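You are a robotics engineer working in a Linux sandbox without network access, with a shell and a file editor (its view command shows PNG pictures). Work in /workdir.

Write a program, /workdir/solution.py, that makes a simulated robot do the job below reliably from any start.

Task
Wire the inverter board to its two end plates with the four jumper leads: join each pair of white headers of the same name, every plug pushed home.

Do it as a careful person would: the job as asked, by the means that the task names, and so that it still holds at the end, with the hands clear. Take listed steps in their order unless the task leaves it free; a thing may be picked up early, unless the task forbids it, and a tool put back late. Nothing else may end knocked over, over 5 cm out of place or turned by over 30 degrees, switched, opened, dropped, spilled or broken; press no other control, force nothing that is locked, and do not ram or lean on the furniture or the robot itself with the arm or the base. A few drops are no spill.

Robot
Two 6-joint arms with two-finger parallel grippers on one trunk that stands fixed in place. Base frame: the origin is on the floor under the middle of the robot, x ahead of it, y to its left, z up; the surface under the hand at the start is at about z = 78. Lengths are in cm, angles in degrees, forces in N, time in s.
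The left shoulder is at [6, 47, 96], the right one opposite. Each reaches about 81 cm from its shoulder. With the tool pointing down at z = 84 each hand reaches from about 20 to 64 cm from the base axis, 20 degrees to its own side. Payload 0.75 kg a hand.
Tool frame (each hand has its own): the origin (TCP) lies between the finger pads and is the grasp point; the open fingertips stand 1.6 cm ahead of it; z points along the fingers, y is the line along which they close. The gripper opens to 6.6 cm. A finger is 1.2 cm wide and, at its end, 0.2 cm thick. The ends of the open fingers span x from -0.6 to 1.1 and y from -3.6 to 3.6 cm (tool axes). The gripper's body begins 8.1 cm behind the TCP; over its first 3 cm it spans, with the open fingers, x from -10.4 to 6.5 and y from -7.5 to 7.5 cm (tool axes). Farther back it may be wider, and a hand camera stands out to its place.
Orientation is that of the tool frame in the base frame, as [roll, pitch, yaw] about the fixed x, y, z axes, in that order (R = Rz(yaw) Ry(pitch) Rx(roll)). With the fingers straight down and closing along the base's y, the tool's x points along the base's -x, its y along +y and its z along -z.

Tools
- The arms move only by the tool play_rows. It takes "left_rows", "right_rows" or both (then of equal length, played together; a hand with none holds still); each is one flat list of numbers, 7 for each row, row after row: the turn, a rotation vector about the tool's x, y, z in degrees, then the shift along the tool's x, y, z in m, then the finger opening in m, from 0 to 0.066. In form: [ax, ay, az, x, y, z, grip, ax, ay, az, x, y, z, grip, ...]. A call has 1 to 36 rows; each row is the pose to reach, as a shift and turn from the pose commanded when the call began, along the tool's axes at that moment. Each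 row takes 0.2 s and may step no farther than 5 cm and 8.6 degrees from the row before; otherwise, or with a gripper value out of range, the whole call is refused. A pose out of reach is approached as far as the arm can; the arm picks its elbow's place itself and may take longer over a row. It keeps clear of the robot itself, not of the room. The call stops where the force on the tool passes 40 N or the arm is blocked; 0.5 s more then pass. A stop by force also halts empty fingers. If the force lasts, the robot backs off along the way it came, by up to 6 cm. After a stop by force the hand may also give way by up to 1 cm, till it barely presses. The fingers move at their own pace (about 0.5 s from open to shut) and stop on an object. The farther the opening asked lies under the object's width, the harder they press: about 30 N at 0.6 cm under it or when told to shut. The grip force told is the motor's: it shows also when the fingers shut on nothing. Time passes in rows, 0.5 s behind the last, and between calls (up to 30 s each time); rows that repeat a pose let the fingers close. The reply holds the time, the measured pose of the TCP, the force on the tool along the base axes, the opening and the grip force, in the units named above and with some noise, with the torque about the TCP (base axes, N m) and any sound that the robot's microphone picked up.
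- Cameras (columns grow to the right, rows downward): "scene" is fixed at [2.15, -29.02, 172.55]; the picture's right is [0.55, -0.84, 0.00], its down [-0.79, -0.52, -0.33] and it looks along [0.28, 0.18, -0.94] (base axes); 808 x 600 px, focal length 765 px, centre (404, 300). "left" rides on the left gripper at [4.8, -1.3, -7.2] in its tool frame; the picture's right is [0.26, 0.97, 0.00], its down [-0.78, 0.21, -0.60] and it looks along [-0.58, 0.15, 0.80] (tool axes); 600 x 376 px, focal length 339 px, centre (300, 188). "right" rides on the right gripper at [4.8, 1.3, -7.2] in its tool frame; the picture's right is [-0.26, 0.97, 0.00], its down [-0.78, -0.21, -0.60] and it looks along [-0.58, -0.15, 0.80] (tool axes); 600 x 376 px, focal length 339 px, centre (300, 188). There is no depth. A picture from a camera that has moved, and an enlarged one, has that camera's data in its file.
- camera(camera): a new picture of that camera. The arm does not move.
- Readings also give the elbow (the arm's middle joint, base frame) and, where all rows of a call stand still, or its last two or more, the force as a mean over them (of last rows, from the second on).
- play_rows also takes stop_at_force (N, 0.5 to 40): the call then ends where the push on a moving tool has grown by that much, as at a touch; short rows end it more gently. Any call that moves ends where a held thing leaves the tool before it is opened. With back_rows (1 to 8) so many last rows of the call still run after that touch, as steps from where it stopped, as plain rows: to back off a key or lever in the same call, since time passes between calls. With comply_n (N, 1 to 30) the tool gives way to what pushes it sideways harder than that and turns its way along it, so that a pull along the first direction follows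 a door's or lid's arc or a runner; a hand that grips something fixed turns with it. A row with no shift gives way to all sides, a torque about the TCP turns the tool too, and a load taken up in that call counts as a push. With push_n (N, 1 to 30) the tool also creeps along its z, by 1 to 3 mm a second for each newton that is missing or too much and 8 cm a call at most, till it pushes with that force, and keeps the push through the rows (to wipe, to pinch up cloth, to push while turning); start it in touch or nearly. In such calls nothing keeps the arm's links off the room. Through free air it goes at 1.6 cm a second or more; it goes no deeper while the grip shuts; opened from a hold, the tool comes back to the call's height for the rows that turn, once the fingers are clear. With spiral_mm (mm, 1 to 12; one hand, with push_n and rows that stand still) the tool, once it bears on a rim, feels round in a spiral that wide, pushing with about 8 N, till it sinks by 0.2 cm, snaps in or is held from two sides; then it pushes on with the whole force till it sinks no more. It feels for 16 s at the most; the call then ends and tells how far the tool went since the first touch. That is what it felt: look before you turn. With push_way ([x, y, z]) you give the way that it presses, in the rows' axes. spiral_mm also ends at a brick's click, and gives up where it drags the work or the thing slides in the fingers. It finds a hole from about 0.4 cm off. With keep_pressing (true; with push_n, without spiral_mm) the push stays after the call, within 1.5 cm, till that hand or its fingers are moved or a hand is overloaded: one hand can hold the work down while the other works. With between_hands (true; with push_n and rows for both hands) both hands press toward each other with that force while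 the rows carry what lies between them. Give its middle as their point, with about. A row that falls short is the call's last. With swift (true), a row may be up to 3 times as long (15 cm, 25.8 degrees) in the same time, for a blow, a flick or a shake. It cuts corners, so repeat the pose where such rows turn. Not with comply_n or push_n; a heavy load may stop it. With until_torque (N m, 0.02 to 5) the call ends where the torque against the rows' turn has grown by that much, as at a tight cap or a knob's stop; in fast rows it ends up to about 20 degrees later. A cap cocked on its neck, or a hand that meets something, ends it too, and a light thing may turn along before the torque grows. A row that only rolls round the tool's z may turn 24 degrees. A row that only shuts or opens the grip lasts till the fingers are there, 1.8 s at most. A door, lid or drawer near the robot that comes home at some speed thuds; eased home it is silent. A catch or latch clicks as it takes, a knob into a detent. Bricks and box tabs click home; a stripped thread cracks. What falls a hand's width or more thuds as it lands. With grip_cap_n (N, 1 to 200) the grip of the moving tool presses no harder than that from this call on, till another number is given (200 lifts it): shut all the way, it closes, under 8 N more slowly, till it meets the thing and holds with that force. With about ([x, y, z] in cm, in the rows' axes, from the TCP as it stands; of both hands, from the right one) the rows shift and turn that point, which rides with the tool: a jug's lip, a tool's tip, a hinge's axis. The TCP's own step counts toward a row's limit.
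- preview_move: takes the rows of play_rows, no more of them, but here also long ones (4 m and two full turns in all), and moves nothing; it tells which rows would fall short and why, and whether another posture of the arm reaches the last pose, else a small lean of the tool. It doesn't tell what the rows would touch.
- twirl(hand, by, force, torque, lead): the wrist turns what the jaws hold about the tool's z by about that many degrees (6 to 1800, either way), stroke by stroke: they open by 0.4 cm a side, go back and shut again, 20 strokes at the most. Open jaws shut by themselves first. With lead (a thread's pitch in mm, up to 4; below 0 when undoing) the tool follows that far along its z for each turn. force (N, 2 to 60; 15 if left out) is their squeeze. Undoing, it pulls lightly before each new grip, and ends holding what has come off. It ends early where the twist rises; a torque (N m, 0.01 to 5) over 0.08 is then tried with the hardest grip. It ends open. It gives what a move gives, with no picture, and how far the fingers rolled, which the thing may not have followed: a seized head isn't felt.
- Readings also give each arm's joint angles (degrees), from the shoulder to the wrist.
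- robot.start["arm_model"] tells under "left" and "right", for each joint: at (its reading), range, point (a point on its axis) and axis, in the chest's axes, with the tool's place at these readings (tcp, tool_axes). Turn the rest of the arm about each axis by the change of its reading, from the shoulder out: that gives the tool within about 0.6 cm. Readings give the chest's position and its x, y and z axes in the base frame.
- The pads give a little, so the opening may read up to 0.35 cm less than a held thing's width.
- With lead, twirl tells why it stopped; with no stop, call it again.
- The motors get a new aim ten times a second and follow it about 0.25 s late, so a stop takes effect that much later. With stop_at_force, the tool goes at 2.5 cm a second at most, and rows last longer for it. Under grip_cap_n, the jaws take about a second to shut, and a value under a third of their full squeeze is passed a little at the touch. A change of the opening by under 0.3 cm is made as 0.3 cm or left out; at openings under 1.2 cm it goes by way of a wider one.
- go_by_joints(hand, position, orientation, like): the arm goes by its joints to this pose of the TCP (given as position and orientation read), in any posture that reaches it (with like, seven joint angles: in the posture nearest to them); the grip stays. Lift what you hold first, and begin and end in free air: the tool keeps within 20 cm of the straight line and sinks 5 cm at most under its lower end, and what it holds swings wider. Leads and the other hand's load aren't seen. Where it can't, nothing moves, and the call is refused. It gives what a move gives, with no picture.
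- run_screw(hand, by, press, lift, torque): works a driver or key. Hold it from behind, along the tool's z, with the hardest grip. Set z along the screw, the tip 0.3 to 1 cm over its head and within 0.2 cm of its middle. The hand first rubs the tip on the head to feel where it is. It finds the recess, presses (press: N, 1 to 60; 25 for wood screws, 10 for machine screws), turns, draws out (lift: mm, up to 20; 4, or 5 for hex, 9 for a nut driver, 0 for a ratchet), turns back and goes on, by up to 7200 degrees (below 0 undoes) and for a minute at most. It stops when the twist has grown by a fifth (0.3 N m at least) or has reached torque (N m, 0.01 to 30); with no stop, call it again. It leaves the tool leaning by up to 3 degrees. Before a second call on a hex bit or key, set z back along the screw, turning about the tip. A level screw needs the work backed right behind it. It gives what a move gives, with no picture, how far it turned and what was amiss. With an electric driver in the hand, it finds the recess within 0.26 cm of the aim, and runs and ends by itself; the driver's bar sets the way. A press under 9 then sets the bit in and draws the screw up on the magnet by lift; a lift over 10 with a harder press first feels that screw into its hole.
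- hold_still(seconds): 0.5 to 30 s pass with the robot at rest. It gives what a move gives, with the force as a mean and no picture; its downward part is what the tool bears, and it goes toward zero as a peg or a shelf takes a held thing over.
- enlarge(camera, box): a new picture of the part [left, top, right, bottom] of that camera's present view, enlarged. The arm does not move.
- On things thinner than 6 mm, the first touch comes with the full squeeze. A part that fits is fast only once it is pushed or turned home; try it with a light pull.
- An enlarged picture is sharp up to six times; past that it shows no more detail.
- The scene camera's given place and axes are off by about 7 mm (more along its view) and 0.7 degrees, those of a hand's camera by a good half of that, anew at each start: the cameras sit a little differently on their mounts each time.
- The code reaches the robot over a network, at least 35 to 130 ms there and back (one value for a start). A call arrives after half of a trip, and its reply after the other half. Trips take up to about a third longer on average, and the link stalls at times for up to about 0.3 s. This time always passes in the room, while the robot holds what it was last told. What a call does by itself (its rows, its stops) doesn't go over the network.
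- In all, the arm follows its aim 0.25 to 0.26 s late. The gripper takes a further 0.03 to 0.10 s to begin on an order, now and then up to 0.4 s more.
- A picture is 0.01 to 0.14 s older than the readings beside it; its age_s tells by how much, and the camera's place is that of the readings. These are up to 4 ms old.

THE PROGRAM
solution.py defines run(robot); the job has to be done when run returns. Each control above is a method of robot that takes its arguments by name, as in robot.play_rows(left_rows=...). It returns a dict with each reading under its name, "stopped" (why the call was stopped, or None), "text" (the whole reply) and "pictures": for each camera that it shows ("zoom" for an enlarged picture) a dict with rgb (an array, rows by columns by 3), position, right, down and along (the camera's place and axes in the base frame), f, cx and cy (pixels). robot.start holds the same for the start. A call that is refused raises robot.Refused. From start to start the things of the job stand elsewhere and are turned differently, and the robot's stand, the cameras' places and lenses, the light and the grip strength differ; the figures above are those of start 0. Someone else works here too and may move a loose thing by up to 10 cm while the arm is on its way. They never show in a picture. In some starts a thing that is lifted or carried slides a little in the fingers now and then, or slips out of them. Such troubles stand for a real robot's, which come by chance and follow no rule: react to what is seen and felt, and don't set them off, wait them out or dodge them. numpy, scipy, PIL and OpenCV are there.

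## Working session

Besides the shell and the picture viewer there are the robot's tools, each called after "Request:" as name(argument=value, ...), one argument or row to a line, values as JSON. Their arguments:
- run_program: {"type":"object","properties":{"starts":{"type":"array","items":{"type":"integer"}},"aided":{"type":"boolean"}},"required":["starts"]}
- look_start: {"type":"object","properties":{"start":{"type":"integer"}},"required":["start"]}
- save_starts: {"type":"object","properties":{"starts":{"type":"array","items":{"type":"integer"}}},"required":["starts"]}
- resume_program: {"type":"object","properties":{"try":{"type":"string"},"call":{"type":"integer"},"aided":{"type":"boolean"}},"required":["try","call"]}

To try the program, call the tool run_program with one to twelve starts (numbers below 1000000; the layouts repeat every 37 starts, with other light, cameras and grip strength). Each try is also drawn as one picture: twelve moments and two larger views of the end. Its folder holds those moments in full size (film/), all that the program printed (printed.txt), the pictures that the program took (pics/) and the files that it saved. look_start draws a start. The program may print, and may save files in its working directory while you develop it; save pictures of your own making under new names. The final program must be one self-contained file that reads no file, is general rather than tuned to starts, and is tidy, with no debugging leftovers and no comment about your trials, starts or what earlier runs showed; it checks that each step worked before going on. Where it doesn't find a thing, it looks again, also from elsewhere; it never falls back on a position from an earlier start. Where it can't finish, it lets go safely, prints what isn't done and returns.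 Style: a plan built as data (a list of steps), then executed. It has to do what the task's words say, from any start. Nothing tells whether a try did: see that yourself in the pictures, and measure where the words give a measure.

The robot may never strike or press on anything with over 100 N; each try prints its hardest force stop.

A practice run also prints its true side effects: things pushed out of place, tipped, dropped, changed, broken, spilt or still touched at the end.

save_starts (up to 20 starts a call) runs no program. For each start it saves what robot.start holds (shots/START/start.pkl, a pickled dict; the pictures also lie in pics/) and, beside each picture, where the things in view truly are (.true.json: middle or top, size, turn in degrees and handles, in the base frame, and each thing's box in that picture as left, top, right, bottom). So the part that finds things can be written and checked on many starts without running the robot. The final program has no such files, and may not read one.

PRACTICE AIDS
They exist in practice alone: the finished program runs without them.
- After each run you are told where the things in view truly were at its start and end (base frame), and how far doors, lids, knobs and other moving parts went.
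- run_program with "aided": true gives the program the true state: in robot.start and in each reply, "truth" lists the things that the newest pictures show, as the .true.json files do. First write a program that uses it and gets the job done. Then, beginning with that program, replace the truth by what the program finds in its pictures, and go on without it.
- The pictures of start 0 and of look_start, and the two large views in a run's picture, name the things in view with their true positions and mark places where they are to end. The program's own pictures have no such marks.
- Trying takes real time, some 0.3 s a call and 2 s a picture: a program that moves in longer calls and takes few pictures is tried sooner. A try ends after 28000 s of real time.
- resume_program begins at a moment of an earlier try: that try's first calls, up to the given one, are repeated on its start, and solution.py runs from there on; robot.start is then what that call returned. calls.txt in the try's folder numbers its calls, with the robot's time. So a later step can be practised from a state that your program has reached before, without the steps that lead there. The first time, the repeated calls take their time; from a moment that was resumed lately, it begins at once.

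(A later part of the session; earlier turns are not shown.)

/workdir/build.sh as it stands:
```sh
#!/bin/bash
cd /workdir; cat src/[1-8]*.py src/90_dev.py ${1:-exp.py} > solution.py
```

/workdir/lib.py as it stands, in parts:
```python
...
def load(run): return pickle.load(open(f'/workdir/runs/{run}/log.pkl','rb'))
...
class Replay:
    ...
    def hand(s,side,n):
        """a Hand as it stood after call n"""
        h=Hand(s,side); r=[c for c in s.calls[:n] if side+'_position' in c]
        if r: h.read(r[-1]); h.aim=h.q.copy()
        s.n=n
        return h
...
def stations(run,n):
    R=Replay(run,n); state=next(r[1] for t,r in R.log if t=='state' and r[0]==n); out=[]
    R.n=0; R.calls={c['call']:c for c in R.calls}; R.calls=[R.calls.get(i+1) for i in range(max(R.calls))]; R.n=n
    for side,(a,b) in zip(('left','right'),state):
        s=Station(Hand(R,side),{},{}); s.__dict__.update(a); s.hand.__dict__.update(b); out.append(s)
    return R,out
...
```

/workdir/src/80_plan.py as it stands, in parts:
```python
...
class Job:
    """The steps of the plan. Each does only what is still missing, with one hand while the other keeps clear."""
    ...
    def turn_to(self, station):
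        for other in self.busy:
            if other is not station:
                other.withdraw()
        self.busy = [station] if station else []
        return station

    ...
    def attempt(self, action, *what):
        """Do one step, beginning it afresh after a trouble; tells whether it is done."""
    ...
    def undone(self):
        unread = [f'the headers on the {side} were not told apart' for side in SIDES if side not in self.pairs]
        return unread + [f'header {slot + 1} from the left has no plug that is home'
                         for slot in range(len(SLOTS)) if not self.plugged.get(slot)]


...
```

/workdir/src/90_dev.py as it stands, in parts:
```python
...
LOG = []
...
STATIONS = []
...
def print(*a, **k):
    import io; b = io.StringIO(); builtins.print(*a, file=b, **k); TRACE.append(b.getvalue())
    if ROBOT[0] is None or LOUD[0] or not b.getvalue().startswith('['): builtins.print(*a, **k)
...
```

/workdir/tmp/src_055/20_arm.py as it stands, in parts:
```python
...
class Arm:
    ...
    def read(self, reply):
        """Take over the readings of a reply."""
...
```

```bash
cd /workdir && cat src/10_base.py src/70_station.py
```

```text
"""Wire the inverter board to its two end plates with the four jumper leads.

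Each hand works by its own camera on the four headers of its side. It reads their labels, takes a loose lead by one
plug, stands the other plug up in front of the jig, pushes the first plug home and then fetches and pushes the second.
The arms are soft and their readings are off, so every grip and every entry is steered by what the camera sees.
Lengths are in cm, forces in N, and poses are 4x4 matrices.
"""
import collections
import contextlib
import itertools

import cv2
import numpy as np
from scipy.optimize import least_squares
from scipy.spatial.transform import Rotation

X, Y, Z = np.eye(3)
BENCH = 78.0            # height of the bench top
OPEN = 6.6              # widest finger opening


# ---------------------------------------------------------------- geometry

def unit(v):
    v = np.asarray(v, float)
    return v / np.linalg.norm(v, axis=-1, keepdims=True)


def frame(axes=np.eye(3), origin=(0, 0, 0)):
    """A 4x4 pose from its axes (columns) and its origin."""
    T = np.eye(4)
    T[:3, :3], T[:3, 3] = axes, origin
    return T


def shift(v):
    return frame(origin=v)


def turn(axis, degrees):
    return frame(Rotation.from_rotvec(unit(axis) * np.radians(degrees)).as_matrix())


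def turn_about(point, axis, degrees):
    return shift(point) @ turn(axis, degrees) @ shift(-np.asarray(point))


def inverse(T):
    return frame(T[:3, :3].T, -T[:3, :3].T @ T[:3, 3])


def place(T, points):
    return np.asarray(points, float) @ T[:3, :3].T + T[:3, 3]


def rotvec(R):
    return Rotation.from_matrix(R[:3, :3]).as_rotvec()


def nudge(T, step):
    """T moved by step[:3] and turned about its own origin by step[3:] (base axes, radians)."""
    return frame(Rotation.from_rotvec(step[3:6]).as_matrix() @ T[:3, :3], T[:3, 3] + step[:3])


def offset(A, B):
    """The step that nudges pose A onto pose B."""
    return np.r_[B[:3, 3] - A[:3, 3], rotvec(B[:3, :3] @ A[:3, :3].T)]


def gap(A, B):
    """Distance (cm) and angle (degrees) between two poses."""
    step = offset(A, B)
    return np.linalg.norm(step[:3]), np.degrees(np.linalg.norm(step[3:]))


def axes_from(x, z):
    """Right-handed axes with the given z and an x as near to the given one as may be."""
    z = unit(z)
    y = unit(np.cross(z, x))
    return np.c_[np.cross(y, z), y, z]


# ---------------------------------------------------------------- what may go wrong

class Trouble(Exception):
    """A step did not work."""


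class Stopped(Trouble):
    """A move was cut short."""


class Astray(Trouble):
    """The free plug of a lead that is in at one end cannot be taken where it is."""


class Covered(Trouble):
    """A lead has to wait for one that lies on it."""


@contextlib.contextmanager
def troubles_only(robot):
    """Treat a refused call, or a picture that cannot be worked out, like any other trouble."""
    try:
        yield
    except (robot.Refused, ValueError, cv2.error) as error:
        raise Trouble(str(error)) from error


# ---------------------------------------------------------------- one hand's work

LOOKOUTS = (41, 30), (48, 26), (33, 26), (41, 42), (44, 16)     # for the search for the jig, to a hand's own side
FACINGS = (0, 43), (-20, 35), (20, 50), (0, 25)     # veer and slant of the near looks at the headers
# The looks for a lead's free plug: at which of its usual rests, and with what veer, slant and distance.
SEARCHES = (0, 20, 50, 19), (0, 0, 40, 24), (0, 45, 45, 24), (1, 10, 35, 20), (0, -15, 58, 24), (0, 60, 30, 28)
ENTRIES = 6                                         # tries at a header while the plug is held
PUSHES = 4, 9, 14, 19, 24, 28                       # forces that a plug is pushed home with, in turn
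SWAYS = (0, -4), (3, 0), (0, 4), (-6, 0)            # sideways forces that free a plug that sticks
ROLL, ROLL_HEIGHT = 70, 4.8                         # how far, and how high up, a plug is rolled to tip its lead over
HOME = 0.1                                          # the most that a plug may stand over its seat

# A way to begin with a loose plug: the opening that fits round it, and either its slot or a place to move its lead
# to first. Where it is not key side up, plug has its axes turned by roll, so that x is that of the face on top.
Pick = collections.namedtuple('Pick', 'cost lead plug opening slot place roll')


def grasp(lean, depth=0.0):
    """The tool's pose in a plug's frame: on the body's sides, leaning from the key side toward the wire."""
    axes = axes_from(X + Z, [-np.cos(np.radians(lean)), 0, np.sin(np.radians(lean))])
    tips = [-depth, 0, -0.26 - 0.5 * np.cos(np.radians(lean))]
    return frame(axes, tips - axes @ [0.25, 0, 1.6])


def eased(plug, degrees):
    """A plug's pose turned about its body so that the line of the grip is nearer to level by so much."""
    y = plug[:3, 1] * np.sign(plug[2, 1] + 1e-9)
    return turn_about(place(plug, -0.5 * Z), np.cross(Z, y), min(degrees, np.degrees(np.arcsin(y[2])))) @ plug


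def rolled(plug, share=1.0):
    """A plug's pose lifted and rolled about its length, with its top toward the robot."""
    return shift(ROLL_HEIGHT * Z) @ turn_about(plug[:3, 3], plug[:3, 2] * np.sign(plug[1, 2]), -ROLL * share) @ plug


def lies_flat(plug):
    return abs(plug[2, 2]) < 0.35


def lowest(plug):
    return place(plug, np.vstack([PLUG_BODY, PLUG_NOSE]))[:, 2].min()


def over_ground(tool, opening, plug):
    """How far the lower fingertip is over what a plug rests on."""
    return min(place(tool, finger_corners(opening, side, 1.0))[:, 2].min() for side in (1, -1)) - lowest(plug)


def side_slots(sign):
    return [slot for slot, y in enumerate(SLOTS) if y * sign > 0]


class Station:
    """One hand and the four headers on its side. Poses are as this hand reads them."""

    def __init__(self, hand, pairs, plugged):
        self.hand = hand
        self.pairs = pairs      # for each side, the pairs of slots to be joined, with the end plate's first
        self.plugged = plugged  # for each slot that has a plug in it, on either side, whether that is home
        self.slots = side_slots(hand.sign)
        self.lookouts = itertools.cycle(LOOKOUTS)
        self.jig = None
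        self.tried = []         # the loose plugs (jig's frame) that the hand has gone for in vain
        self.held = None        # the held plug's pose in the tool frame
        self.origin = None      # the poses of the tool and of that plug when it was taken
        self.target = None      # the pose of the header that it is to go into
        self.least_lean = None  # the flattest that the tool may lie there

    # ---- getting about

    def header(self, slot):
        return self.jig @ shift(SLOTS[slot] * Y)

    def spare(self, slot, lean):
        """Degrees to spare in the joints on the way to a header with a plug that is held at this lean."""
        header = self.header(slot)
        return min(self.hand.reach(header @ SEATED @ grasp(lean)),
                   self.hand.reach(header @ shift([-4, 0, 4]) @ SEATED @ grasp(lean + 9)))

    def obstacles(self):
        """Boxes in the jig's frame round what stands fast, and round the wires, which give way."""
        headers = [[(-0.7, y - 0.7, -9), (0.6, y + 0.7, 1.2 * (slot in self.plugged))] for slot, y in enumerate(SLOTS)]
        wires = [[(-0.5, SLOTS[max(pair)], -9), (2.0, SLOTS[min(pair)], 8.5)]
                 for pairs in self.pairs.values() for pair in pairs if set(pair) <= set(self.plugged)]
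        wires += [[(-0.2, SLOTS[slot] - 0.2, -9), (0.2, SLOTS[slot] + 0.2, 5.0)] for slot in self.plugged]
        return np.vstack([FIXTURES, headers]), np.array([FIXTURES[0], *wires])

    def travel(self, T, grip=None):
        """Go to pose T by a way that keeps clear of the jig and of the wires that stand on it."""
        hand = self.hand
        ends = [place(pose, hand.TIP) for pose in (hand.pose, T)]
        front = np.inf if self.jig is None else self.jig[0, 3] - 7
        drawn = [np.array([min(p[0], front) if p[2] < BENCH + 15 else p[0], p[1], p[2]]) for p in ends]
        high = [np.array([p[0], p[1], max(p[2], BENCH + 15)]) for p in drawn]
        hand.go(T, [drawn[0], *high, drawn[1]], grip)
        hand.renew_aim()

    def overlook(self, x, y):
        return frame(pointing(-self.hand.sign * Y, -5), [x, y, BENCH + 26])

    def stand_by(self, ahead=-11.5, aside=36):
        """Go high up and to the side, from where the camera sees along the jig's front."""
        sign = self.hand.sign
        x, y = np.multiply(LOOKOUTS[0], (1, sign)) if self.jig is None else place(self.jig, [ahead, aside * sign, 0])[:2]
        self.travel(self.overlook(x, y), OPEN)

    def back_off(self):
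        """Put down what is held and draw the hand back from whatever it is at."""
        hand = self.hand
        self.put_back()
        if place(hand.pose, hand.TIP)[2] < BENCH + 6:
            self.let_go()

    def withdraw(self):
        for _ in range(3):
            try:
                with troubles_only(self.hand.robot):
                    self.back_off()
                    return self.stand_by()
            except Trouble as trouble:
                print(f'{self.hand.side} hand, drawing back: {trouble}')

    # ---- the jig

    def jig_fits(self, view, slots):
        """Fits of the jig, wherever it may be in the view, in which more of it shows than these slots."""
        fits = [fit_jig(view, guess, slots, 0.8, self.plugged) for guess in jig_guesses(view, slots)]
        return [found for found in fits if len(found.slots) >= 6]

    def find_jig(self):
        """Look for the jig from one place after another, content with a fainter picture each time."""
        hand = self.hand
        everywhere = np.array(list(itertools.product(range(30, 64, 2), range(-44, 44, 2), [BENCH])))
        for least, (x, y) in zip((0.7, 0.65, 0.6, 0.55, 0.5), self.lookouts):
            self.travel(self.overlook(x, y * hand.sign), OPEN)
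            view = hand.scan(everywhere, 2)
            found = max(self.jig_fits(view, self.slots), key=lambda f: f.score, default=None)
            if found and found.score > least:
                DBG('jig', view, jig_shape(0, self.plugged), found, found.pose)
                self.jig = levelled(found.pose)
                return
        raise Trouble('the jig was not found')

    def face_headers(self, veer, slant, aim=(0, 0, 0)):
        """A near view of this side's headers and labels, and the jig's pose in it or None."""
        hand = self.hand
        middle = SLOTS[self.slots].mean() * Y
        self.travel(hand.vantage(place(self.jig, middle + aim), place(turn(Z, veer * hand.sign), X), slant, 21), OPEN)
        view = hand.scan(place(self.jig, np.outer(np.linspace(1, 21, 11) * hand.sign, Y) - X), 2)
        found = fit_jig(view, self.jig, self.slots, 3.0, self.plugged)
        DBG('face', view, jig_shape(0, self.plugged), found, found.pose)
        if found.score < 0.65 or len(set(found.slots) & set(self.slots)) < 3:
            return view, None
        self.jig = levelled(found.pose @ shift(middle)) @ shift(-middle)
        return view, found.pose

    def read_labels(self):
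        """Pair each header of the end plate with the board's header of the same name."""
        outer, inner, *board = sorted(self.slots, key=lambda slot: -abs(SLOTS[slot]))
        choices = [[(outer, board[0]), (inner, board[1])], [(outer, board[1]), (inner, board[0])]]
        votes = np.zeros(2)
        for veer, slant in FACINGS:
            view, jig = self.face_headers(veer, slant, 0.8 * LABEL.mean(0))
            if jig is not None:
                votes += [sum(label_likeness(view, jig, *pair) for pair in choice) for choice in choices]
            DBG('votes', votes)
            if np.ptp(votes) > 0.8:
                self.pairs[self.hand.side] = choices[votes.argmax()]
                return
        raise Trouble('the labels could not be read')
```

```bash
cd /workdir && cat src/55_leads.py src/35_shapes.py; cat tmp/x1.py; cat clean.py
```

```text
# ---------------------------------------------------------------- finding plugs and leads

class Ground:
    """A patch of the bench as a view shows it, laid flat. Places on it are in the jig's frame."""
    CELLS = 16      # to the cm

    def __init__(self, view, jig, x_range, y_range, height):
        self.view, self.jig, self.height = view, jig, height - RIM
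        self.corner = np.array([x_range[0], y_range[0]])
        xs, ys = np.arange(*x_range, 1 / self.CELLS), np.arange(*y_range, 1 / self.CELLS)
        self.points = np.stack(np.broadcast_arrays(xs[:, None], ys, self.height), -1)
        self.pixels = view.pixels(place(jig, self.points))
        self.seen = view.shows(self.pixels)

    def disc(self, width):
        return cv2.getStructuringElement(cv2.MORPH_ELLIPSE, (int(width * self.CELLS) | 1,) * 2)

    def by_mat(self):
        """Which places have the mat round them; its colour is taken from in front of the jig."""
        colour = np.log(cv2.blur(lookup(self.view.rgb, self.pixels), (5, 5)) + 15)
        front = self.seen & np.all(np.abs(self.points[..., :2] - [-9, 0]) < [5, 25], -1)
        off = colour - np.median(colour[front], 0)
        mat = self.seen & (np.ptp(off, axis=2) < 0.25) & (np.abs(off[..., 1]) < 0.6)
        return cv2.blur(mat.astype(np.float32), (4 * self.CELLS,) * 2) > 0.2

    def white_spots(self, allowed=True):
        """Places (base frame) of the white things of about a plug's width, the fattest first."""
        white = lookup(self.view.channels[WHITE], self.pixels)
        around = cv2.morphologyEx(cv2.morphologyEx(white, cv2.MORPH_CLOSE, self.disc(0.7)), cv2.MORPH_OPEN, self.disc(2.8))
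        mask = (white > 1.15 * around + 22) & self.seen
        depth = cv2.GaussianBlur(cv2.distanceTransform(mask.astype(np.uint8), cv2.DIST_L2, 3), (0, 0), 2) / self.CELLS
        peaks = np.argwhere((depth == cv2.dilate(depth, self.disc(1.2))) & (depth > 0.22) & allowed)
        spots = []
        for cell in sorted(map(tuple, peaks), key=lambda cell: -depth[cell]):
            if all(np.linalg.norm(self.points[cell] - spot) > 0.6 for spot in spots):
                spots.append(self.points[cell])
        return [place(self.jig, spot) for spot in spots]

    def wire_map(self):
        """From 0 to 1: how much darker than the mat beside it each place is."""
        green = lookup(self.view.channels[GREEN], self.pixels)
        mat = cv2.morphologyEx(np.minimum(green, 1.2 * np.median(green[self.seen])), cv2.MORPH_CLOSE, self.disc(0.9))
        return np.where(self.seen, np.clip(2 - 2 * green / (mat + 1), 0, 1), 0.3).astype(np.float32)

    def sample(self, image, points):
        return lookup(image, (points[..., :2] - self.corner)[..., ::-1] * self.CELLS + 0.5)


def resting(axes, view, spot, level):
    """The plug with these axes that the view shows at spot and whose lowest corner is on that level."""
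    height = level - (np.vstack([PLUG_BODY, PLUG_NOSE]) @ axes[2]).min()
    return frame(axes, view.on_level(view.pixels(spot), height))


def flat_attitudes():
    return [axes_from(Z, place(turn(Z, yaw), X)) for yaw in range(0, 360, 12)]


def usual_rests(first, toward):
    """The poses (jig's frame) that the free plug of a lead in header first comes to rest near: stretched or curled."""
    mirror = np.array([1, toward, 1])
    return [frame(axes_from(key * mirror, tip * mirror), [x, SLOTS[first] + y * toward, 1 - RIM])
            for x, y, key, tip in [(-3.8, 13.3, [-0.92, -0.15, 0.35], [-0.35, 0.58, -0.72]),
                                   (-5.6, 6.5, [-0.48, 0.0, 0.85], [-0.77, -0.46, -0.42])]]


def attitudes_near(view, usual):
    """Axes near those of a pose with which a plug there has its stripe in view."""
    poses = [usual @ turn(X, a) @ turn(Y, b) @ turn(Z, c)
             for a, b, c in itertools.product(range(-36, 37, 12), range(-30, 31, 15), range(-36, 37, 18))]
    return [T[:3, :3] for T in poses if T[:3, 0] @ unit(view.eye - usual[:3, 3]) > 0.4]


def standing_spots(view, usual):
    """The likeliest few places of a plug that stands like this pose and within some cm of it."""
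    spots = []
    for T in seek(view, WIRED_PLUG, [frame(axes, usual[:3, 3]) for axes in attitudes_near(view, usual)], 6, 150, 0.8):
        if all(np.linalg.norm(T[:3, 3] - spot) > 1.2 for spot in spots):
            spots.append(T[:3, 3])
    return spots[:3]


def find_plug(view, poses, reach, sigma=(1.5, (5, 5, 12))):
    """The best fit of a plug near any of these poses, whichever way it is rolled."""
    reaches = (0.15, 0.1, 0.06, 0.03)
    fits = [fit([view], WIRED_PLUG, T, sigma, reaches) for T in seek(view, WIRED_PLUG, poses, reach, 3)]
    best = max(fits, key=lambda f: f.merit)
    if best.score > 0.3:
        others = [best.pose @ turn(X, flip) @ turn(Z, roll) for flip in (0, 180) for roll in range(0, 360, 45)]
        fits = [best] + [fit([view], WIRED_PLUG, T, sigma, reaches) for T in others]
        best = max(fits, key=lambda f: f.merit + 15 * (f.support('stripe') > 0.7))
    return best


def find_standing(view, spot, usual):
    """The best fit of a plug that stands near spot like the usual pose, on the bench or a little over it."""
    poses = [resting(axes, view, spot, usual[2, 3] - below)
             for axes in attitudes_near(view, frame(usual[:3, :3], spot)) for below in (1.0, 0.3)]
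    fits = [fit([view], WIRED_PLUG, T, (1.0, 8), (0.15, 0.1, 0.06, 0.03)) for T in seek(view, WIRED_PLUG, poses, 0.5, 8)]
    best = max(fits, key=lambda f: f.merit * (f.support('stripe') > 0.6), default=None)
    return best and fit([view], WIRED_PLUG, best.pose, (1.0, 8), (0.1, 0.06, 0.03, 0.02))


def stripe_shade(view, plug):
    """How light the middle of a plug's key side is, against its margins."""
    face = np.array([[(0.43, y, z) for z in np.linspace(-0.7, -0.15, 5)] for y in (0, -0.34, 0.34)])
    shades = lookup(view.channels[GREEN], view.pixels(place(plug, face))).mean(1)
    return shades[0] / (shades[1:].min() + 1)


def key_up(plug):
    return plug[2, 0] > 0.55


def turned_up(plug):
    return frame(axes_from(Z, plug[:3, 2]), plug[:3, 3])


def find_plugs(ground, allowed, attitudes, limit=24):
    """The fits of all plugs on a patch of ground. attitudes(spot) gives the ways one might lie there."""
    view, found = ground.view, []
    for spot in ground.white_spots(allowed)[:limit]:
        pixel = view.pixels(spot)[None]
        hulls = [cv2.convexHull(view.pixels(place(f.pose, np.vstack([PLUG_BODY, PLUG_NOSE]))).astype(np.float32))
                 for f in found]
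        if any(cv2.pointPolygonTest(hull, tuple(map(float, pixel[0])), False) > 0 for hull in hulls):
            continue
        level = spot[2] - ground.height - RIM
        best = find_plug(view, [resting(axes, view, spot, level) for axes in attitudes(spot)], 0.8)
        if best.score > 0.5 and all(gap(best.pose, f.pose)[0] > 0.8 for f in found):
            found.append(best)
    return found


class Lead:
    """A loose lead: its plugs' poses and the course of its wire, in the jig's frame."""

    def __init__(self, plugs, wire):
        if any(map(key_up, plugs)):     # glare can wash out the stripe of one of them
            plugs = [turned_up(T) if T[2, 0] < -0.8 else T for T in plugs]
        self.plugs, self.wire = plugs, wire
        bodies = [place(T, np.outer(np.linspace(-1, 1, 9), Z))[:, :2] for T in plugs]
        self.course = np.vstack([wire, *bodies])
        self.under = []         # the leads that lie on this one


def trace(ground, darkness, A, B):
    """The wire's course from plug A to plug B, and how well the picture bears it out."""
    share = np.linspace(0, 1, 77)[:, None]
    a, b = place(A, -Z), place(B, -Z)
    handles = a, a - A[:3, 2] * WIRE / 3.3, b - B[:3, 2] * WIRE / 3.3, b
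    curve = sum(weight * share ** k * (1 - share) ** (3 - k) * point
                for k, (weight, point) in enumerate(zip((1, 3, 3, 1), handles)))[:, :2]
    steps = np.gradient(curve, axis=0)
    length = np.linalg.norm(steps, axis=1).sum()
    if abs(length - WIRE) > 2.5:
        return curve, 0.0
    across = unit(steps)[:, ::-1] * [1, -1]
    bends = np.sin(np.pi * share * np.arange(1, 5)).T[:, :, None] * across
    for blur, step in ((0.5, 0.25), (0.2, 0.08), (0.08, 0.03)):
        image = cv2.GaussianBlur(darkness, (0, 0), blur * ground.CELLS)
        for order in (0, 1, 0, 1, 2, 3) * 2:
            amounts = np.arange(-5, 6) * step / (order + 1)
            tries = curve + amounts[:, None, None] * bends[order]
            curve = tries[np.argmax(ground.sample(image, tries).mean(1) - 0.003 * np.abs(amounts) * (order + 1))]
    return curve, ground.sample(image, curve[None]).mean() - 0.04 * abs(length - WIRE)


def wire_on(view, plug):
    """Whether a wire runs over the top of a plug that lies flat."""
    axes = axes_from(Z, plug[:3, 2])
    along, across = np.meshgrid(np.linspace(-0.9, 0.9, 25), np.linspace(-0.38, 0.38, 11))
    top = np.dstack([np.full_like(along, 0.4), across, along])
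    green = lookup(view.channels[GREEN], view.pixels(place(frame(axes, plug[:3, 3]), top)))
    return np.mean(green < 0.42 * np.percentile(green, 80)) > 0.05


def red_strand(along, across, form):
    """Which places a wire covers, and where its red strand shows; form holds its course, phase, rate, radius and width."""
    across = across - np.polyval(form[:3], along)
    phase, rate, radius, width = form[3:]
    return (np.clip(0.5 + (radius - np.abs(across)) / 0.1, 0, 1),
            np.clip(width + 1.5 * np.cos(phase + rate * along - 8 * across), 0, 1))


def upper_wire(view, jig, wires):
    """Which of two wires (0 or 1) lies on top where they cross, or None where the picture does not tell.

    The red patches of their twists are fitted both ways. Close to its plug a wire is raised, so likely on top.
    """
    apart = np.linalg.norm(wires[0][:, None] - wires[1], axis=2)
    meet = np.unravel_index(apart.argmin(), apart.shape)
    points = wires[0][meet[0]] + np.mgrid[-3:3:0.04, -3:3:0.04].reshape(2, -1).T
    pixels = view.pixels(place(jig, np.c_[points, np.full(len(points), 0.3 - RIM)]))
    ways = [unit(wire[min(i + 8, len(wire) - 1)] - wire[max(i - 8, 0)]) for wire, i in zip(wires, meet)]
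    local = np.array([[(points - wire[i]) @ axis for axis in (way, way[::-1] * [-1, 1])]
                      for wire, i, way in zip(wires, meet, ways)])
    near = (np.abs(local[:, 1]).min(0) < 0.4) & view.shows(pixels)
    for wire, (end, inner) in itertools.product(wires, ((0, 1), (-1, -2))):
        near &= (points - wire[end]) @ unit(wire[inner] - wire[end]) > 0.1
    if near.sum() > 1500:
        local, rgb = local[..., near], lookup(view.rgb, pixels[near][None])[0]
        red = np.maximum(rgb[:, 0] - rgb[:, 1] + 15, 0)
        red = np.minimum(red / (np.percentile(red, 92) + 1), 1)
        forms = [[0, 0, aside, phase, np.pi, 0.14, 0.5] for aside in (-0.1, 0, 0.1) for phase in np.arange(0, 6.2, 0.5)]
        start = np.ravel([max(forms, key=lambda form: np.prod(red_strand(*each, form), 0) @ red) for each in local])

        def misfit(both, top):
            (cover, upper), lower = (red_strand(*local[k], both.reshape(2, -1)[k]) for k in (top, 1 - top))
            return cover * upper + (1 - cover) * np.prod(lower, 0) - red

        costs = [least_squares(misfit, start, args=(top,), max_nfev=25).cost for top in (0, 1)]
        print('COSTS', np.round(costs, 1), meet) if LOUD[0] else 0  # dev
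        if max(costs) > 1.14 * min(costs):
            return np.argmin(costs)
    from_plug = [min(i, len(wire) - 1 - i) * WIRE / len(wire) for wire, i in zip(wires, meet)]
    return np.argmin(from_plug) if min(from_plug) < 3.5 else None


def stack(view, jig, pair):
    """Note which of two leads lies on the other, if they touch."""
    for lead, other in pair, pair[::-1]:
        for T in lead.plugs:
            local = place(inverse(T), np.c_[other.wire, np.full(len(other.wire), T[2, 3])])
            if np.any((np.abs(local[:, 2]) < 0.9) & (np.linalg.norm(local[:, :2], axis=1) < 0.5)):
                lower, upper = (lead, other) if wire_on(view, jig @ T) else (other, lead)
                lower.under.append(upper)
                return
    if np.linalg.norm(pair[0].wire[:, None] - pair[1].wire, axis=2).min() < 0.25:
        top = upper_wire(view, jig, [lead.wire for lead in pair])
        if top is not None:
            pair[1 - top].under.append(pair[top])


def find_leads(view, jig):
    """The loose leads that lie flat round the jig."""
    ground = Ground(view, jig, (-24, 10), (-44, 44), 0.3)
    off_jig = (ground.points[..., 0] < -3.0) | (np.abs(ground.points[..., 1]) > 21)
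    fits = find_plugs(ground, off_jig & ground.by_mat(), lambda spot: flat_attitudes())
    plugs = []
    for found in fits:
        T, eye = inverse(jig) @ found.pose, place(inverse(jig), view.eye)
        if not key_up(T) and stripe_shade(view, jig @ turned_up(T)) < 0.97:
            T = turned_up(T)
        ray = T[:3, 3] - eye
        plugs.append(frame(T[:3, :3], eye + ray * (0.44 - RIM - eye[2]) / ray[2]))
    darkness = ground.wire_map()
    joins = [(*trace(ground, darkness, plugs[i], plugs[j]), i, j) for i, j in itertools.combinations(range(len(plugs)), 2)]
    leads, used = [], set()
    for wire, merit, i, j in sorted(joins, key=lambda entry: -entry[1]):
        if merit > 0.35 and not used & {i, j}:
            leads.append(Lead([plugs[i], plugs[j]], wire))
            leads[-1].merit = merit  # dev
            used |= {i, j}
    for i in set(range(len(plugs))) - used:
        if fits[i].score > 0.7 and max(fits[i].support('wire'), fits[i].support('stripe')) > 0.6:
            leads.append(Lead([plugs[i]], place(plugs[i], np.outer(np.linspace(-1, -1 - WIRE, 77), Z))[:, :2]))
            leads[-1].merit = 0  # dev
    for pair in itertools.combinations(leads, 2):
        stack(view, jig, pair)
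    DBG('leads', view, jig, leads, fits)
    return leads


# ---------------------------------------------------------------- the parts' shapes

# A plug's x is its key side (the one with the stripe and the rib), its z points to its tip.
NOSE_TIP = np.array([0, 0, 0.978])
PIVOT = np.array([0, 0, -0.8])                              # about where it turns between the fingers
PLUG_BODY = block((-0.426, 0.426), (-0.538, 0.538), (-0.978, 0.098), 0.06)
PLUG_NOSE = np.vstack([block((-0.313, 0.313), (-0.47, 0.47), (0.098, 0.88)),
                       block((-0.313, 0.313), (-0.4, 0.4), (0.88, 0.978))])
STRIPE = block((0.437, 0.437), (-0.183, 0.183), (-0.91, 0.044))
PLUG = [Part('body', PLUG_BODY, behind=['nose']), Part('nose', PLUG_NOSE, behind=['body']),
        Part('stripe', STRIPE, sign=-1, facing=X)]
STUB = [[0.13 * np.cos(a), 0.13 * np.sin(a), z] for a in np.arange(8) * np.pi / 4 for z in (-2.2, -0.978)]
WIRED_PLUG = PLUG + [Part('wire', STUB, GREEN, -1, behind=['body'], keep=lambda p: np.abs(p[:, 2] + 1.6) < 0.55)]
BLANK_PLUG = [part for part in WIRED_PLUG if part.name != 'stripe']
WIRE = 19.0                                                 # length of a lead between its plugs

# The jig's z is up and its x points away from the robot; its origin is on the line of the headers' mouths.
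SLOTS = np.array([18.0, 14.0, 8.0, 4.0, -4.0, -8.0, -14.0, -18.0])
RIM = 2.4                                                   # height of the mouths over the bench
HEADER = block((-0.614, 0.484), (-0.644, 0.644), (-1.015, 0.0), 0.02)
LABEL = block((-2.477, -1.471), (-1.5, 1.5), (-1.8, -1.8))
SEATED = frame(np.diag([-1.0, 1.0, -1.0]), [0, 0, 0.1])     # a plug that is home, in its header's frame


def socketed(height):
    """A plug that stands so high over its seat, with the header round it."""
    header = place(inverse(SEATED), HEADER - height * Z)
    return [Part('body', PLUG_BODY, behind=['header']), Part('header', header, behind=['body']), PLUG[2]]


def jig_shape(origin, plugged=()):
    """Headers, labels and the plugs that are in, with the point y = origin as their origin."""
    parts = []
    for slot, y in enumerate(SLOTS - origin):
        parts += [Part(('header', slot), HEADER + y * Y, behind=[('plug', slot)]),
                  Part(('label', slot), LABEL + y * Y, BRIGHT)]
        if slot in plugged:
            parts.append(Part(('plug', slot), place(SEATED, PLUG_BODY) + y * Y, behind=[('header', slot)]))
    return parts


def finger_corners(width, side, length):
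    """The last length cm of one finger, in the tool frame."""
    return [[x, side * (width / 2 + y), 1.6 - back] for back in (0, length)
            for x in (-0.25 - 0.354 * back, 0.75 + 0.188 * back) for y in (0.095 * back, 0.166 + 0.454 * back)]


def finger_shape(width):
    return [Part(side, finger_corners(width, side, 2.0), BRIGHT, -1, keep=lambda p: p[:, 2] > -0.35) for side in (1, -1)]


# Outer points of the gripper without its fingertips: fingers, rail, camera, mount and wrist.
GRIPPER = np.vstack([finger_corners(2.2, 1, 3.0)[4:], finger_corners(2.2, -1, 3.0)[4:],
                     block((-2.7, 3.1), (-3.7, 3.7), (-5.0, -5.0)), block((-2.2, 2.2), (-3.8, 3.8), (-8.0, -10.5)),
                     block((-1.6, 1.6), (-5.7, 5.7), (-8.0, -10.5)), block((-1.0, 1.0), (-7.6, 7.6), (-8.0, -10.5)),
                     block((-11.2, -7.0), (-2.4, 2.4), (-10.5, -14.5)), block((-3.5, 3.5), (-3.5, 3.5), (-16.0, -22.0))])
CAMERA = block((0.2, 2.0), (-0.9, 0.9), (-1.6, 0.0))        # its housing, from the camera's place

# What stands on the bench, as boxes in the jig's frame: bench, plate, boards, parts, chart.
FIXTURES = np.array([[(-99, -99, -99), (99, 99, -RIM)], [(-3.2, -21.2, -9), (12, 21.2, -1.7)],
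                     [(-1.4, -20, -9), (12, 20, -1.0)], [(2.3, -21, -9), (12, 21, 3.0)], [(11, -1, -9), (30, 21, 10.2)]])
@dev
def run(robot):
    job = restore(robot, '052_start61', 398)
    job.busy = [job.stations['right']]
    for job.round in range(1, ROUNDS):
        held_up = set()
        for action, side, *number in PLAN:
            if side not in held_up and not job.attempt(action, side, *number):
                held_up.add(side)
        if not job.undone():
            break
    job.turn_to(None)
    print(job.undone())
import glob,re,ast
src=''.join(open(f).read() for f in sorted(glob.glob('/workdir/src/[1-8]*.py')))
out=''.join(l for l in src.splitlines(True) if not l.lstrip().startswith('DBG(') and not l.rstrip().endswith('# dev'))
tree=ast.parse(out)
assert 'DBG' not in out
open('/workdir/solution.py','w').write(out)
# unused names
defs=[(n.name,n.lineno) for n in ast.walk(tree) if isinstance(n,(ast.FunctionDef,ast.ClassDef))]
stores=[(n.id,n.lineno) for n in ast.walk(tree) if isinstance(n,ast.Name) and isinstance(n.ctx,ast.Store)]+[(n.attr,n.lineno) for n in ast.walk(tree) if isinstance(n,ast.Attribute) and isinstance(n.ctx,ast.Store)]
loads={n.id for n in ast.walk(tree) if isinstance(n,ast.Name) and isinstance(n.ctx,ast.Load)}|{n.attr for n in ast.walk(tree) if isinstance(n,ast.Attribute) and isinstance(n.ctx,ast.Load)}
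print('unused',[(a,b) for a,b in defs+stores if a not in loads and a not in('_','__init__','run')])
for f in ast.walk(tree):
    if isinstance(f,ast.FunctionDef):
        L={n.id for n in ast.walk(f) if isinstance(n,ast.Name) and isinstance(n.ctx,ast.Load)}
        S={n.id for n in ast.walk(f) if isinstance(n,ast.Name) and isinstance(n.ctx,ast.Store)}|{a.arg for a in f.args.args}
        if S-L-{'_','self'}: print('local unused',f.name,S-L-{'_','self'})
import builtins
known={a for a,b in defs+stores}|set(dir(builtins))|{'np','cv2','Rotation','itertools','contextlib','collections','least_squares'}|{a.arg for f in ast.walk(tree) if isinstance(f,(ast.FunctionDef,ast.Lambda)) for a in f.args.args+([f.args.vararg] if f.args.vararg else [])}|{h.name for h in ast.walk(tree) if isinstance(h,ast.ExceptHandler)}
print('unknown',{n.id for n in ast.walk(tree) if isinstance(n,ast.Name)}-known)
print(len(out.splitlines()),'lines; long:',[i+1 for i,l in enumerate(out.splitlines()) if len(l)>130])
```

```bash
cd /workdir && cat src/20_arm.py src/40_hand.py; tail -5 runs/056_start69/calls.txt; tail -3 runs/056_start67/calls.txt; ls shots/69 shots/67
```

```text
# ---------------------------------------------------------------- arms

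class Chain:
    """Kinematics of one arm, from the robot's own arm model."""
    JOINTS = [0, 1, 3, 4, 5, 6]
    WEIGHT = np.array([1, 1, 1, 15, 15, 15.0])

    def __init__(self, start, side):
        model = start['arm_model'][side]
        chest = frame(np.array(start['chest axes']).T, start['chest position'])
        self.rest = np.radians(model['at'])[self.JOINTS]
        self.limits = np.radians(model['range'])[self.JOINTS]
        self.limits[4, 0] = np.radians(1)       # the wrist stays bent to one side
        self.points = place(chest, model['point'])[self.JOINTS]
        self.axes = unit(np.array(model['axis'])[self.JOINTS] @ chest[:3, :3].T)
        tool_axes = Rotation.from_matrix(np.array(model['tool_axes']).T).as_matrix()
        self.tool = chest @ frame(tool_axes, model['tcp'])

    def forward(self, q):
        """Tool pose and Jacobian at joint angles q."""
        T, points, axes = np.eye(4), [], []
        turns = Rotation.from_rotvec(self.axes * (q - self.rest)[:, None]).as_matrix()
        for point, axis, R in zip(self.points, self.axes, turns):
            points.append(place(T, point))
            axes.append(T[:3, :3] @ axis)
            T = T @ frame(R, point - R @ point)
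        T = T @ self.tool
        return T, np.vstack([np.cross(axes, T[:3, 3] - np.array(points)).T, np.transpose(axes)])

    def pose(self, q):
        return self.forward(q)[0]

    def solve(self, T, q):
        """Joint angles near q that give tool pose T, or None."""
        for _ in range(40):
            now, J = self.forward(q)
            error, J = offset(now, T) * self.WEIGHT, J * self.WEIGHT[:, None]
            if np.linalg.norm(error) < 1e-3:
                return q
            step = np.linalg.solve(J.T @ J + 0.05 * np.eye(6), J.T @ error)
            q = q + step / max(1.0, np.abs(step).max() / 0.4)
        return None

    def margin(self, q):
        """Degrees left to the nearest joint limit."""
        return np.degrees(np.minimum(q - self.limits[:, 0], self.limits[:, 1] - q).min())

    def posture(self, T):
        """The usual posture (elbow up, wrist not flipped) for tool pose T, or None."""
        wrist = place(T, [0, 0, -20]) - self.points[0]
        heading = np.arctan2(wrist[1], wrist[0]) * self.axes[0, 2]
        for roll in (0.0, -1.5, 1.5):
            q = self.solve(T, np.array([heading, 0.6, 1.6, roll, 1.0, 0.0]))
            if q is None:
                continue
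            q = (q + np.pi) % (2 * np.pi) - np.pi
            if q[4] < 0:
                q[3:] = (np.array([q[3] + np.pi, -q[4], q[5] + np.pi]) + np.pi) % (2 * np.pi) - np.pi
            if self.margin(q) > 0:
                return q
        return None

    def carry(self, q, point, target):
        """q with its first three joints changed so that a point of the tool lies at target."""
        q = q.copy()
        for _ in range(20):
            T, J = self.forward(q)
            lever = T[:3, :3] @ point
            error = target - T[:3, 3] - lever
            if np.linalg.norm(error) < 1e-3:
                break
            J = J[:3, :3] + np.cross(J[3:, :3].T, lever).T
            q[:3] += np.linalg.solve(J.T @ J + 0.5 * np.eye(3), J.T @ error)
        return q


class Arm:
    """One arm: its readings, and moves that allow for its soft, sticky joints."""
    TRAIL = np.radians([0.18, 0.7, 0.4, 0.2, 0.3, 0.3])     # how far a joint stops short of its aim
    STIFFNESS = np.array([62, 260, 280, 55, 115, 15.0])     # N m for each radian between a joint and its aim
    TIP = np.array([0.25, 0.0, 1.3])                        # the point that paths are laid out for

    def __init__(self, robot, side):
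        self.robot, self.side = robot, side
        self.sign = 1 if side == 'left' else -1
        self.chain = Chain(robot.start, side)
        self.read(robot.start)
        self.aim = self.q.copy()        # the joint angles last asked for
        self.unsure = False             # whether the robot may have changed its aim by itself
        self.grip = min(self.width, OPEN)

    def read(self, reply):
        """Take over the readings of a reply."""
        side = self.side
        self.reply = reply
        self.pose = frame(Rotation.from_euler('xyz', reply[side + '_orientation'], degrees=True).as_matrix(),
                          reply[side + '_position'])
        self.width = reply[side + '_grip_width']
        self.force = np.array(reply[side + '_contact_force'])
        rough = np.radians(reply[side + '_joint angles'])[Chain.JOINTS]
        fine = self.chain.solve(self.pose, rough)
        self.q = fine if fine is not None and np.abs(fine - rough).max() < 0.02 else rough
        return reply

    def heard(self, sound):
        """Whether the last move made this sound."""
        return any(line.startswith('heard') and sound in line for line in self.reply['text'].splitlines())

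    def play(self, path, grip=None):
        """Run through a list of joint aims."""
        if grip is not None:
            self.grip = grip
        for first in range(0, len(path), 36):
            part = path[first:first + 36]
            back = inverse(self.chain.pose(self.aim))
            rows = []
            for q in part:
                step = back @ self.chain.pose(q)
                rows += [*np.degrees(rotvec(step)), *step[:3, 3] / 100, self.grip / 100]
            reply = self.read(self.robot.play_rows(**{self.side + '_rows': [float(v) for v in rows]}))
            self.aim = part[-1].copy()
            if reply['stopped']:
                self.aim, self.unsure = self.q.copy(), True
                raise Stopped(f'the {self.side} arm was stopped')
        return reply

    def renew_aim(self):
        """In free air, where the arm is not where it was sent: swing it to and fro to find the robot's own aim."""
        distance, angle = gap(self.pose, self.chain.pose(self.aim))
        if self.unsure or distance > 1.2 or angle > 2.5:
            middle, trails = self.aim, []
            for swing in -1, 1, -1:
                self.play([middle + swing * 1.6 * self.TRAIL] * 2)
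                trails.append(self.aim - self.q)
            DBG('renew', distance, angle, np.degrees(np.mean(trails[1:], 0)))
            self.aim, self.unsure = self.aim - np.mean(trails[1:], 0), False
            self.play([middle] * 2)

    def wait(self, seconds):
        self.read(self.robot.hold_still(seconds=seconds))

    def spaced(self, path, pace):
        """A path from the present aim, cut into rows of at most pace cm."""
        rows, last = [], self.aim
        for q in path:
            distance, angle = gap(self.chain.pose(last), self.chain.pose(q))
            count = int(np.ceil(max(distance / pace, angle / min(7.0, 4 * pace),
                                    np.degrees(np.abs(q - last).max()) / 10, 1e-6)))
            rows += list(np.linspace(last, q, count + 1)[1:])
            last = q
        return rows

    def leading(self, q, since):
        """The aim that brings the joints to q when they come from since."""
        return q + self.TRAIL * np.clip((q - since) / np.radians(0.2), -1, 1)

    def route(self, via, q_end):
        """Joint path on which the fingertips follow the points via, then go to posture q_end."""
        points = np.array([place(self.pose, self.TIP), *via, place(self.chain.pose(q_end), self.TIP)])
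        lengths = np.r_[0, np.cumsum(np.linalg.norm(np.diff(points, axis=0), axis=1) + 1e-3)]
        count = int(max(lengths[-1] / 2.5, np.degrees(np.abs(q_end - self.q).max()) / 6)) + 1
        path = []
        for share in np.linspace(0, 1, count + 1)[1:-1]:
            target = [np.interp(share * lengths[-1], lengths, column) for column in points.T]
            path.append(self.chain.carry(self.q + share * (q_end - self.q), self.TIP, target))
        return path + [q_end]

    def go(self, T, via=(), grip=None, pace=3.0):
        """Move the tool to pose T; the wrist turns evenly on the way."""
        near = gap(self.pose, T)[1] < 15
        q_end = self.chain.solve(T, self.q) if near else self.chain.posture(T)
        if q_end is None or self.chain.margin(q_end) < 1:
            raise Trouble(f'the {self.side} hand cannot reach {np.round(T[:3, 3], 1)}')
        path = self.route(via, q_end)
        path[-1] = self.leading(q_end, path[-2] if len(path) > 1 else self.q)
        return self.play(self.spaced(path, pace), grip)

    def land(self, T, start):
        """Come slowly from pose start to pose T, aiming off by what the first half of the way has shown."""
        half = nudge(start, offset(start, T) / 2)
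        self.go(half, pace=0.5)
        self.go(shift(0.7 * offset(self.pose, half)[:3]) @ T, pace=0.3)

    def bear(self, T, force, point, rows=4):
        """Aim at pose T, which is near, and beyond it so far that a point of the tool pushes with this force."""
        start = self.pose @ shift(point)
        step = offset(start, T @ shift(point))
        path = [self.q]
        for share in np.arange(1, rows + 1) / rows:
            path.append(self.chain.solve(nudge(start, share * step) @ shift(-point), path[-1]))
            if path[-1] is None or self.chain.margin(path[-1]) < 0:
                raise Trouble(f'the {self.side} hand cannot reach {np.round(T[:3, 3], 1)}')
        J = self.chain.forward(path[-1])[1]
        torques = (J[:3] + np.cross(J[3:].T, T[:3, :3] @ point).T).T @ force / 100
        beyond = self.leading(path[-1], self.q) - path[-1] + torques / self.STIFFNESS
        aims = np.array(path[1:]) + np.linspace(self.aim - self.q, beyond, rows + 1)[1:]
        self.unsure |= self.chain.margin(aims[-1]) < 1
        return self.play(self.spaced(aims, 2.0) + [aims[-1]] * 2)

    def relax(self):
        """Stop pushing: aim at where the joints are."""
        for _ in range(2):
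            self.play(self.spaced([self.q], 1.0) + [self.q])

    def reach(self, T):
        """Degrees to spare in the joints at tool pose T; below zero when it is out of reach."""
        q = self.chain.posture(T)
        return -1.0 if q is None else self.chain.margin(q)

    def swing(self, T):
        """The most degrees that a joint has to turn to bring the tool to pose T."""
        q = self.chain.posture(T)
        return np.inf if q is None else np.degrees(np.abs(q - self.q).max())

    def winds(self, A, B):
        """Whether the wrist has to roll the long way round between two tool poses."""
        a, b = self.chain.posture(A), self.chain.posture(B)
        return a is not None and b is not None and abs(np.degrees(b - a)[[3, 5]].sum()) > 220

    def set_grip(self, width):
        """Move the fingers; where they meet something fixed, the hand gives way and they go on."""
        for _ in range(2):
            try:
                return self.play([self.aim] * 3, width)
            except Stopped:
                pass
        return self.play([self.aim] * 3, width)


# ---------------------------------------------------------------- a hand with its camera

def pointing(heading, tilt):
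    """Tool axes: tilted from straight down toward a heading, with the camera on the opposite side."""
    z = np.sin(np.radians(tilt)) * unit(heading) - np.cos(np.radians(tilt)) * Z
    return axes_from(-unit(heading), z)


class Hand(Arm):
    """An arm with its camera. fingers is where that camera sees the tool, in the tool frame as read."""
    PICTURE = np.array([600.0, 376.0])

    def __init__(self, robot, side):
        super().__init__(robot, side)
        self.camera = inverse(self.pose) @ View(robot.start['pictures'][side]).pose
        self.focal = robot.start['pictures'][side]['f']
        self.fingers = np.eye(4)

    def view(self, picture, mask=True):
        view = View(picture)
        view.tool = view.pose @ inverse(self.camera)
        for side in (1, -1) * mask:
            view.hide(place(view.tool @ self.fingers, finger_corners(self.width, side, 6.0)))
        return view

    def enlarged(self, corner, zoom):
        box = [float(v) for v in (*corner, *(corner + self.PICTURE / zoom))]
        return self.robot.enlarge(camera=self.side, box=box)['pictures']['zoom']

    def look(self, at=None, zoom=1.0, mask=True):
        """A new view; with at and zoom, enlarged round that point."""
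        if at is None:
            return self.view(self.robot.camera(camera=self.side)['pictures'][self.side], mask)
        p = place(inverse(self.pose @ self.camera), at)
        size = self.PICTURE / zoom
        corner = np.clip(self.PICTURE / 2 + self.focal * p[:2] / p[2] - size / 2, 0, self.PICTURE - size)
        return self.view(self.enlarged(corner, zoom), mask)

    def scan(self, points, zoom):
        """The whole picture at zoom times the size, filled in with enlargements where it shows these points."""
        picture = dict(self.robot.camera(camera=self.side)['pictures'][self.side])
        plain = self.view(picture)
        pixels = plain.pixels(points)
        rgb = cv2.resize(plain.rgb, None, fx=zoom, fy=zoom, interpolation=cv2.INTER_CUBIC)
        width, height = plain.size
        for i, j in np.unique((pixels[plain.shows(pixels)] * zoom // plain.size).astype(int), axis=0):
            tile = np.asarray(self.enlarged(self.PICTURE * (i, j) / zoom, zoom)['rgb'], np.float32)
            patch = rgb[j * height:(j + 1) * height, i * width:(i + 1) * width]
            patch[:] = tile * patch.mean((0, 1)) / tile.mean((0, 1))
        picture.update(rgb=rgb, f=plain.f * zoom, cx=plain.centre[0] * zoom, cy=plain.centre[1] * zoom)
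        return self.view(picture)

    def vantage(self, target, heading, slant, distance):
        """The tool pose from which the camera sees target above the fingers, slant degrees from straight down."""
        axes = pointing(heading, slant - 19)
        eye = target - distance * pointing(heading, slant)[:, 2]
        return frame(axes, eye - axes @ self.camera[:3, 3])

    def find_fingers(self):
        """Measure where the camera sees the fingertips."""
        view = self.look(place(self.pose, [0.25, 0, 1.2]), 1.8, mask=False)
        shape = finger_shape(self.width)
        ray = unit(view.tool[:3, 3] - view.eye)
        starts = seek(view, shape, [shift(ray * d) @ view.tool for d in np.arange(-1.8, 1.9, 0.3)], 2.0, keep=3)
        best = max((fit([view], shape, T, (1.0, 0.4), (0.1, 0.06, 0.03, 0.02)) for T in starts), key=lambda f: f.score)
        DBG('fingers', view, shape, best, inverse(view.tool) @ best.pose)
        if best.score < 0.55:
            raise Trouble('the fingertips were not found in the picture')
        self.fingers = inverse(view.tool) @ best.pose

    def retreat(self, distance):
        """Draw the fingers back along themselves, or else upward and toward the shoulder."""
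        home = unit(self.chain.points[0] - self.pose[:3, 3])
        back = -self.pose[:3, 2]
        ways = [shift(distance * unit(way)) @ self.pose for way in (back, back + Z + home, Z + 2 * home)]
        self.go(next((T for T in ways if self.reach(T) > 2), ways[0]), pace=1.0)

    def room(self, T, boxes):
        """The gripper's least distance from these boxes with the tool at pose T, both in the jig's frame."""
        points = place(T, np.vstack([GRIPPER, CAMERA + self.camera[:3, 3]]))[:, None]
        beyond = np.maximum(boxes[:, 0] - points, points - boxes[:, 1])
        return (np.linalg.norm(np.maximum(beyond, 0), axis=2) + np.minimum(beyond.max(2), 0)).min()
474 564.9 s enlarge
475 565.0 s enlarge
476 565.1 s enlarge
477 565.3 s enlarge
478 570.6 s play_rows
426 486.0 s enlarge
427 486.2 s enlarge
428 491.1 s play_rows
shots/67:
pics
start.pkl

shots/69:
pics
start.pkl
```

```bash
cd /workdir && cat > tmp/mkx.sh <<'EOF'
#!/bin/bash
# usage: mkx.sh START
cat > /workdir/tmp/x2.py <<EOT

@dev
def run(robot):
    now = robot.start
    robot.start = pickle.load(open('/workdir/shots/$1/start.pkl', 'rb'))
    LOG[0] = ('start', dict(robot.start))
    job = Job(robot)
    STATIONS.extend(job.stations.values())
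    for s in job.stations.values():
        s.hand.read(now); s.hand.aim = s.hand.q.copy(); s.hand.unsure = True; s.hand.grip = 6.6
    job.plugged.update({k: True for k in (0, 1, 2, 3, 5, 7)})
    job.busy = [job.stations['right']]
    job.attempt('survey', 'right')
    job.pairs['left'] = [(0, 2), (1, 3)]
    for job.round in range(1, 2):
        job.attempt('first_end', 'right', 1) and job.attempt('second_end', 'right', 1)
    job.turn_to(None)
    print(job.undone(), job.pairs)
EOT
/workdir/build.sh tmp/x2.py
EOF
chmod +x tmp/mkx.sh; tmp/mkx.sh 69; python3 -c "
import pickle; s=pickle.load(open('shots/69/start.pkl','rb')); print(s.keys()); print(s['pictures'].keys(), s['pictures']['left'].keys())"
```

```text
dict_keys(['stopped', 'text', 'clock', 'left_position', 'left_orientation', 'left_contact_force', 'left_ft_torque', 'left_grip_width', 'left_grasp_force', 'left_joint angles', 'left_elbow', 'right_position', 'right_orientation', 'right_contact_force', 'right_ft_torque', 'right_grip_width', 'right_grasp_force', 'right_joint angles', 'right_elbow', 'chest position', 'chest axes', 'pictures', 'arm_model'])
dict_keys(['scene', 'right', 'left']) dict_keys(['position', 'right', 'down', 'along', 'f', 'cx', 'cy', 'age_s', 'rgb'])
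```

Request:
resume_program(
  try="056_start69",
  call=478,
)

```text
start 69: the program ran to its end; ended at 717 s after 134 calls; force stops 0; side effects: none; picture: runs/058_start69/film.png
truly, at the start (base frame, cm): jumper lead middle [37.6, 16.5, 78.2]; white jumper plug middle [39.8, 26.7, 78.4], turned 169.0 degrees; white jumper plug middle [34.5, 6.5, 78.4], turned -23.0 degrees; jumper lead middle [39.2, 4.3, 78.2]; white jumper plug middle [39.3, 14.8, 78.4], turned 180.0 degrees; white jumper plug middle [39.1, -6.2, 78.4], turned -1.0 degrees; jumper lead middle [42.0, 22.0, 78.2]; white jumper plug middle [40.3, 32.3, 78.4], turned -171.0 degrees; white jumper plug middle [43.7, 11.6, 78.4], turned 9.0 degrees; jumper lead middle [35.8, 1.1, 78.4]; white jumper plug middle [35.5, 11.6, 78.5], turned -175.0 degrees; white jumper plug middle [35.4, -9.4, 78.4], turned -5.0 degrees; route card middle [63.8, -3.0, 78.1], turned -87.0 degrees; wiring chart middle [63.1, 16.5, 84.2], turned -90.0 degrees; red rocker switch of the inverter in work middle [71.8, -18.3, 79.8], turned to -11.0 degrees (shut -11.0, open 11.0)
truly, at the end (base frame, cm): jumper lead middle [49.4, 15.9, 85.5]; white jumper plug middle [48.8, 21.0, 80.7], turned -90.0 degrees; jumper lead middle [49.5, -5.9, 85.6]; white jumper plug middle [48.8, -1.0, 80.7], turned -90.0 degrees; white jumper plug middle [48.8, -11.0, 80.7], turned -90.0 degrees; jumper lead middle [49.6, 20.0, 85.5]; white jumper plug middle [48.8, 25.0, 80.7], turned -89.0 degrees; white jumper plug middle [48.8, 15.0, 80.7], turned -90.0 degrees; jumper lead middle [48.2, -0.9, 83.7]; white jumper plug middle [44.7, 6.0, 79.0], turned -84.0 degrees; white jumper plug middle [48.8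, -7.0, 80.7], turned -90.0 degrees; route card middle [63.8, -3.0, 78.1], turned -87.0 degrees; terminal knob middle [74.8, -3.4, 79.1], turned -89.0 degrees; wiring chart middle [63.1, 16.5, 84.2], turned -90.0 degrees; terminal knob middle [74.7, 1.4, 79.1], turned -89.0 degrees; outlet plate of the inverter in work middle [73.8, -21.5, 79.1], turned 90.0 degrees
truly, parts that move: red rocker switch of the inverter in work turns from -11 (shut) to 11 (open) degrees: -11 at the start, -11 to -11 on the way, -11 at the end
at call 134 gun.count(False), standpoint, patient=self.round == 0)
  File "solution.py", line 1817, in first_end
    self.plug_in(pick.slot)
  File "solution.py", line 1618, in plug_in
    self.seat(slot)
  File "solution.py", line 1624, in seat
    height, self.target = self.see_seat(self.target, reach)
  File "solution.py", line 1570, in see_seat
    DBG('seat', view, [Part('header', HEADER)], socket, inverse(header) @ socket.pose, height, plug.score, list(shades))
NameError: name 'shades' is not defined
```

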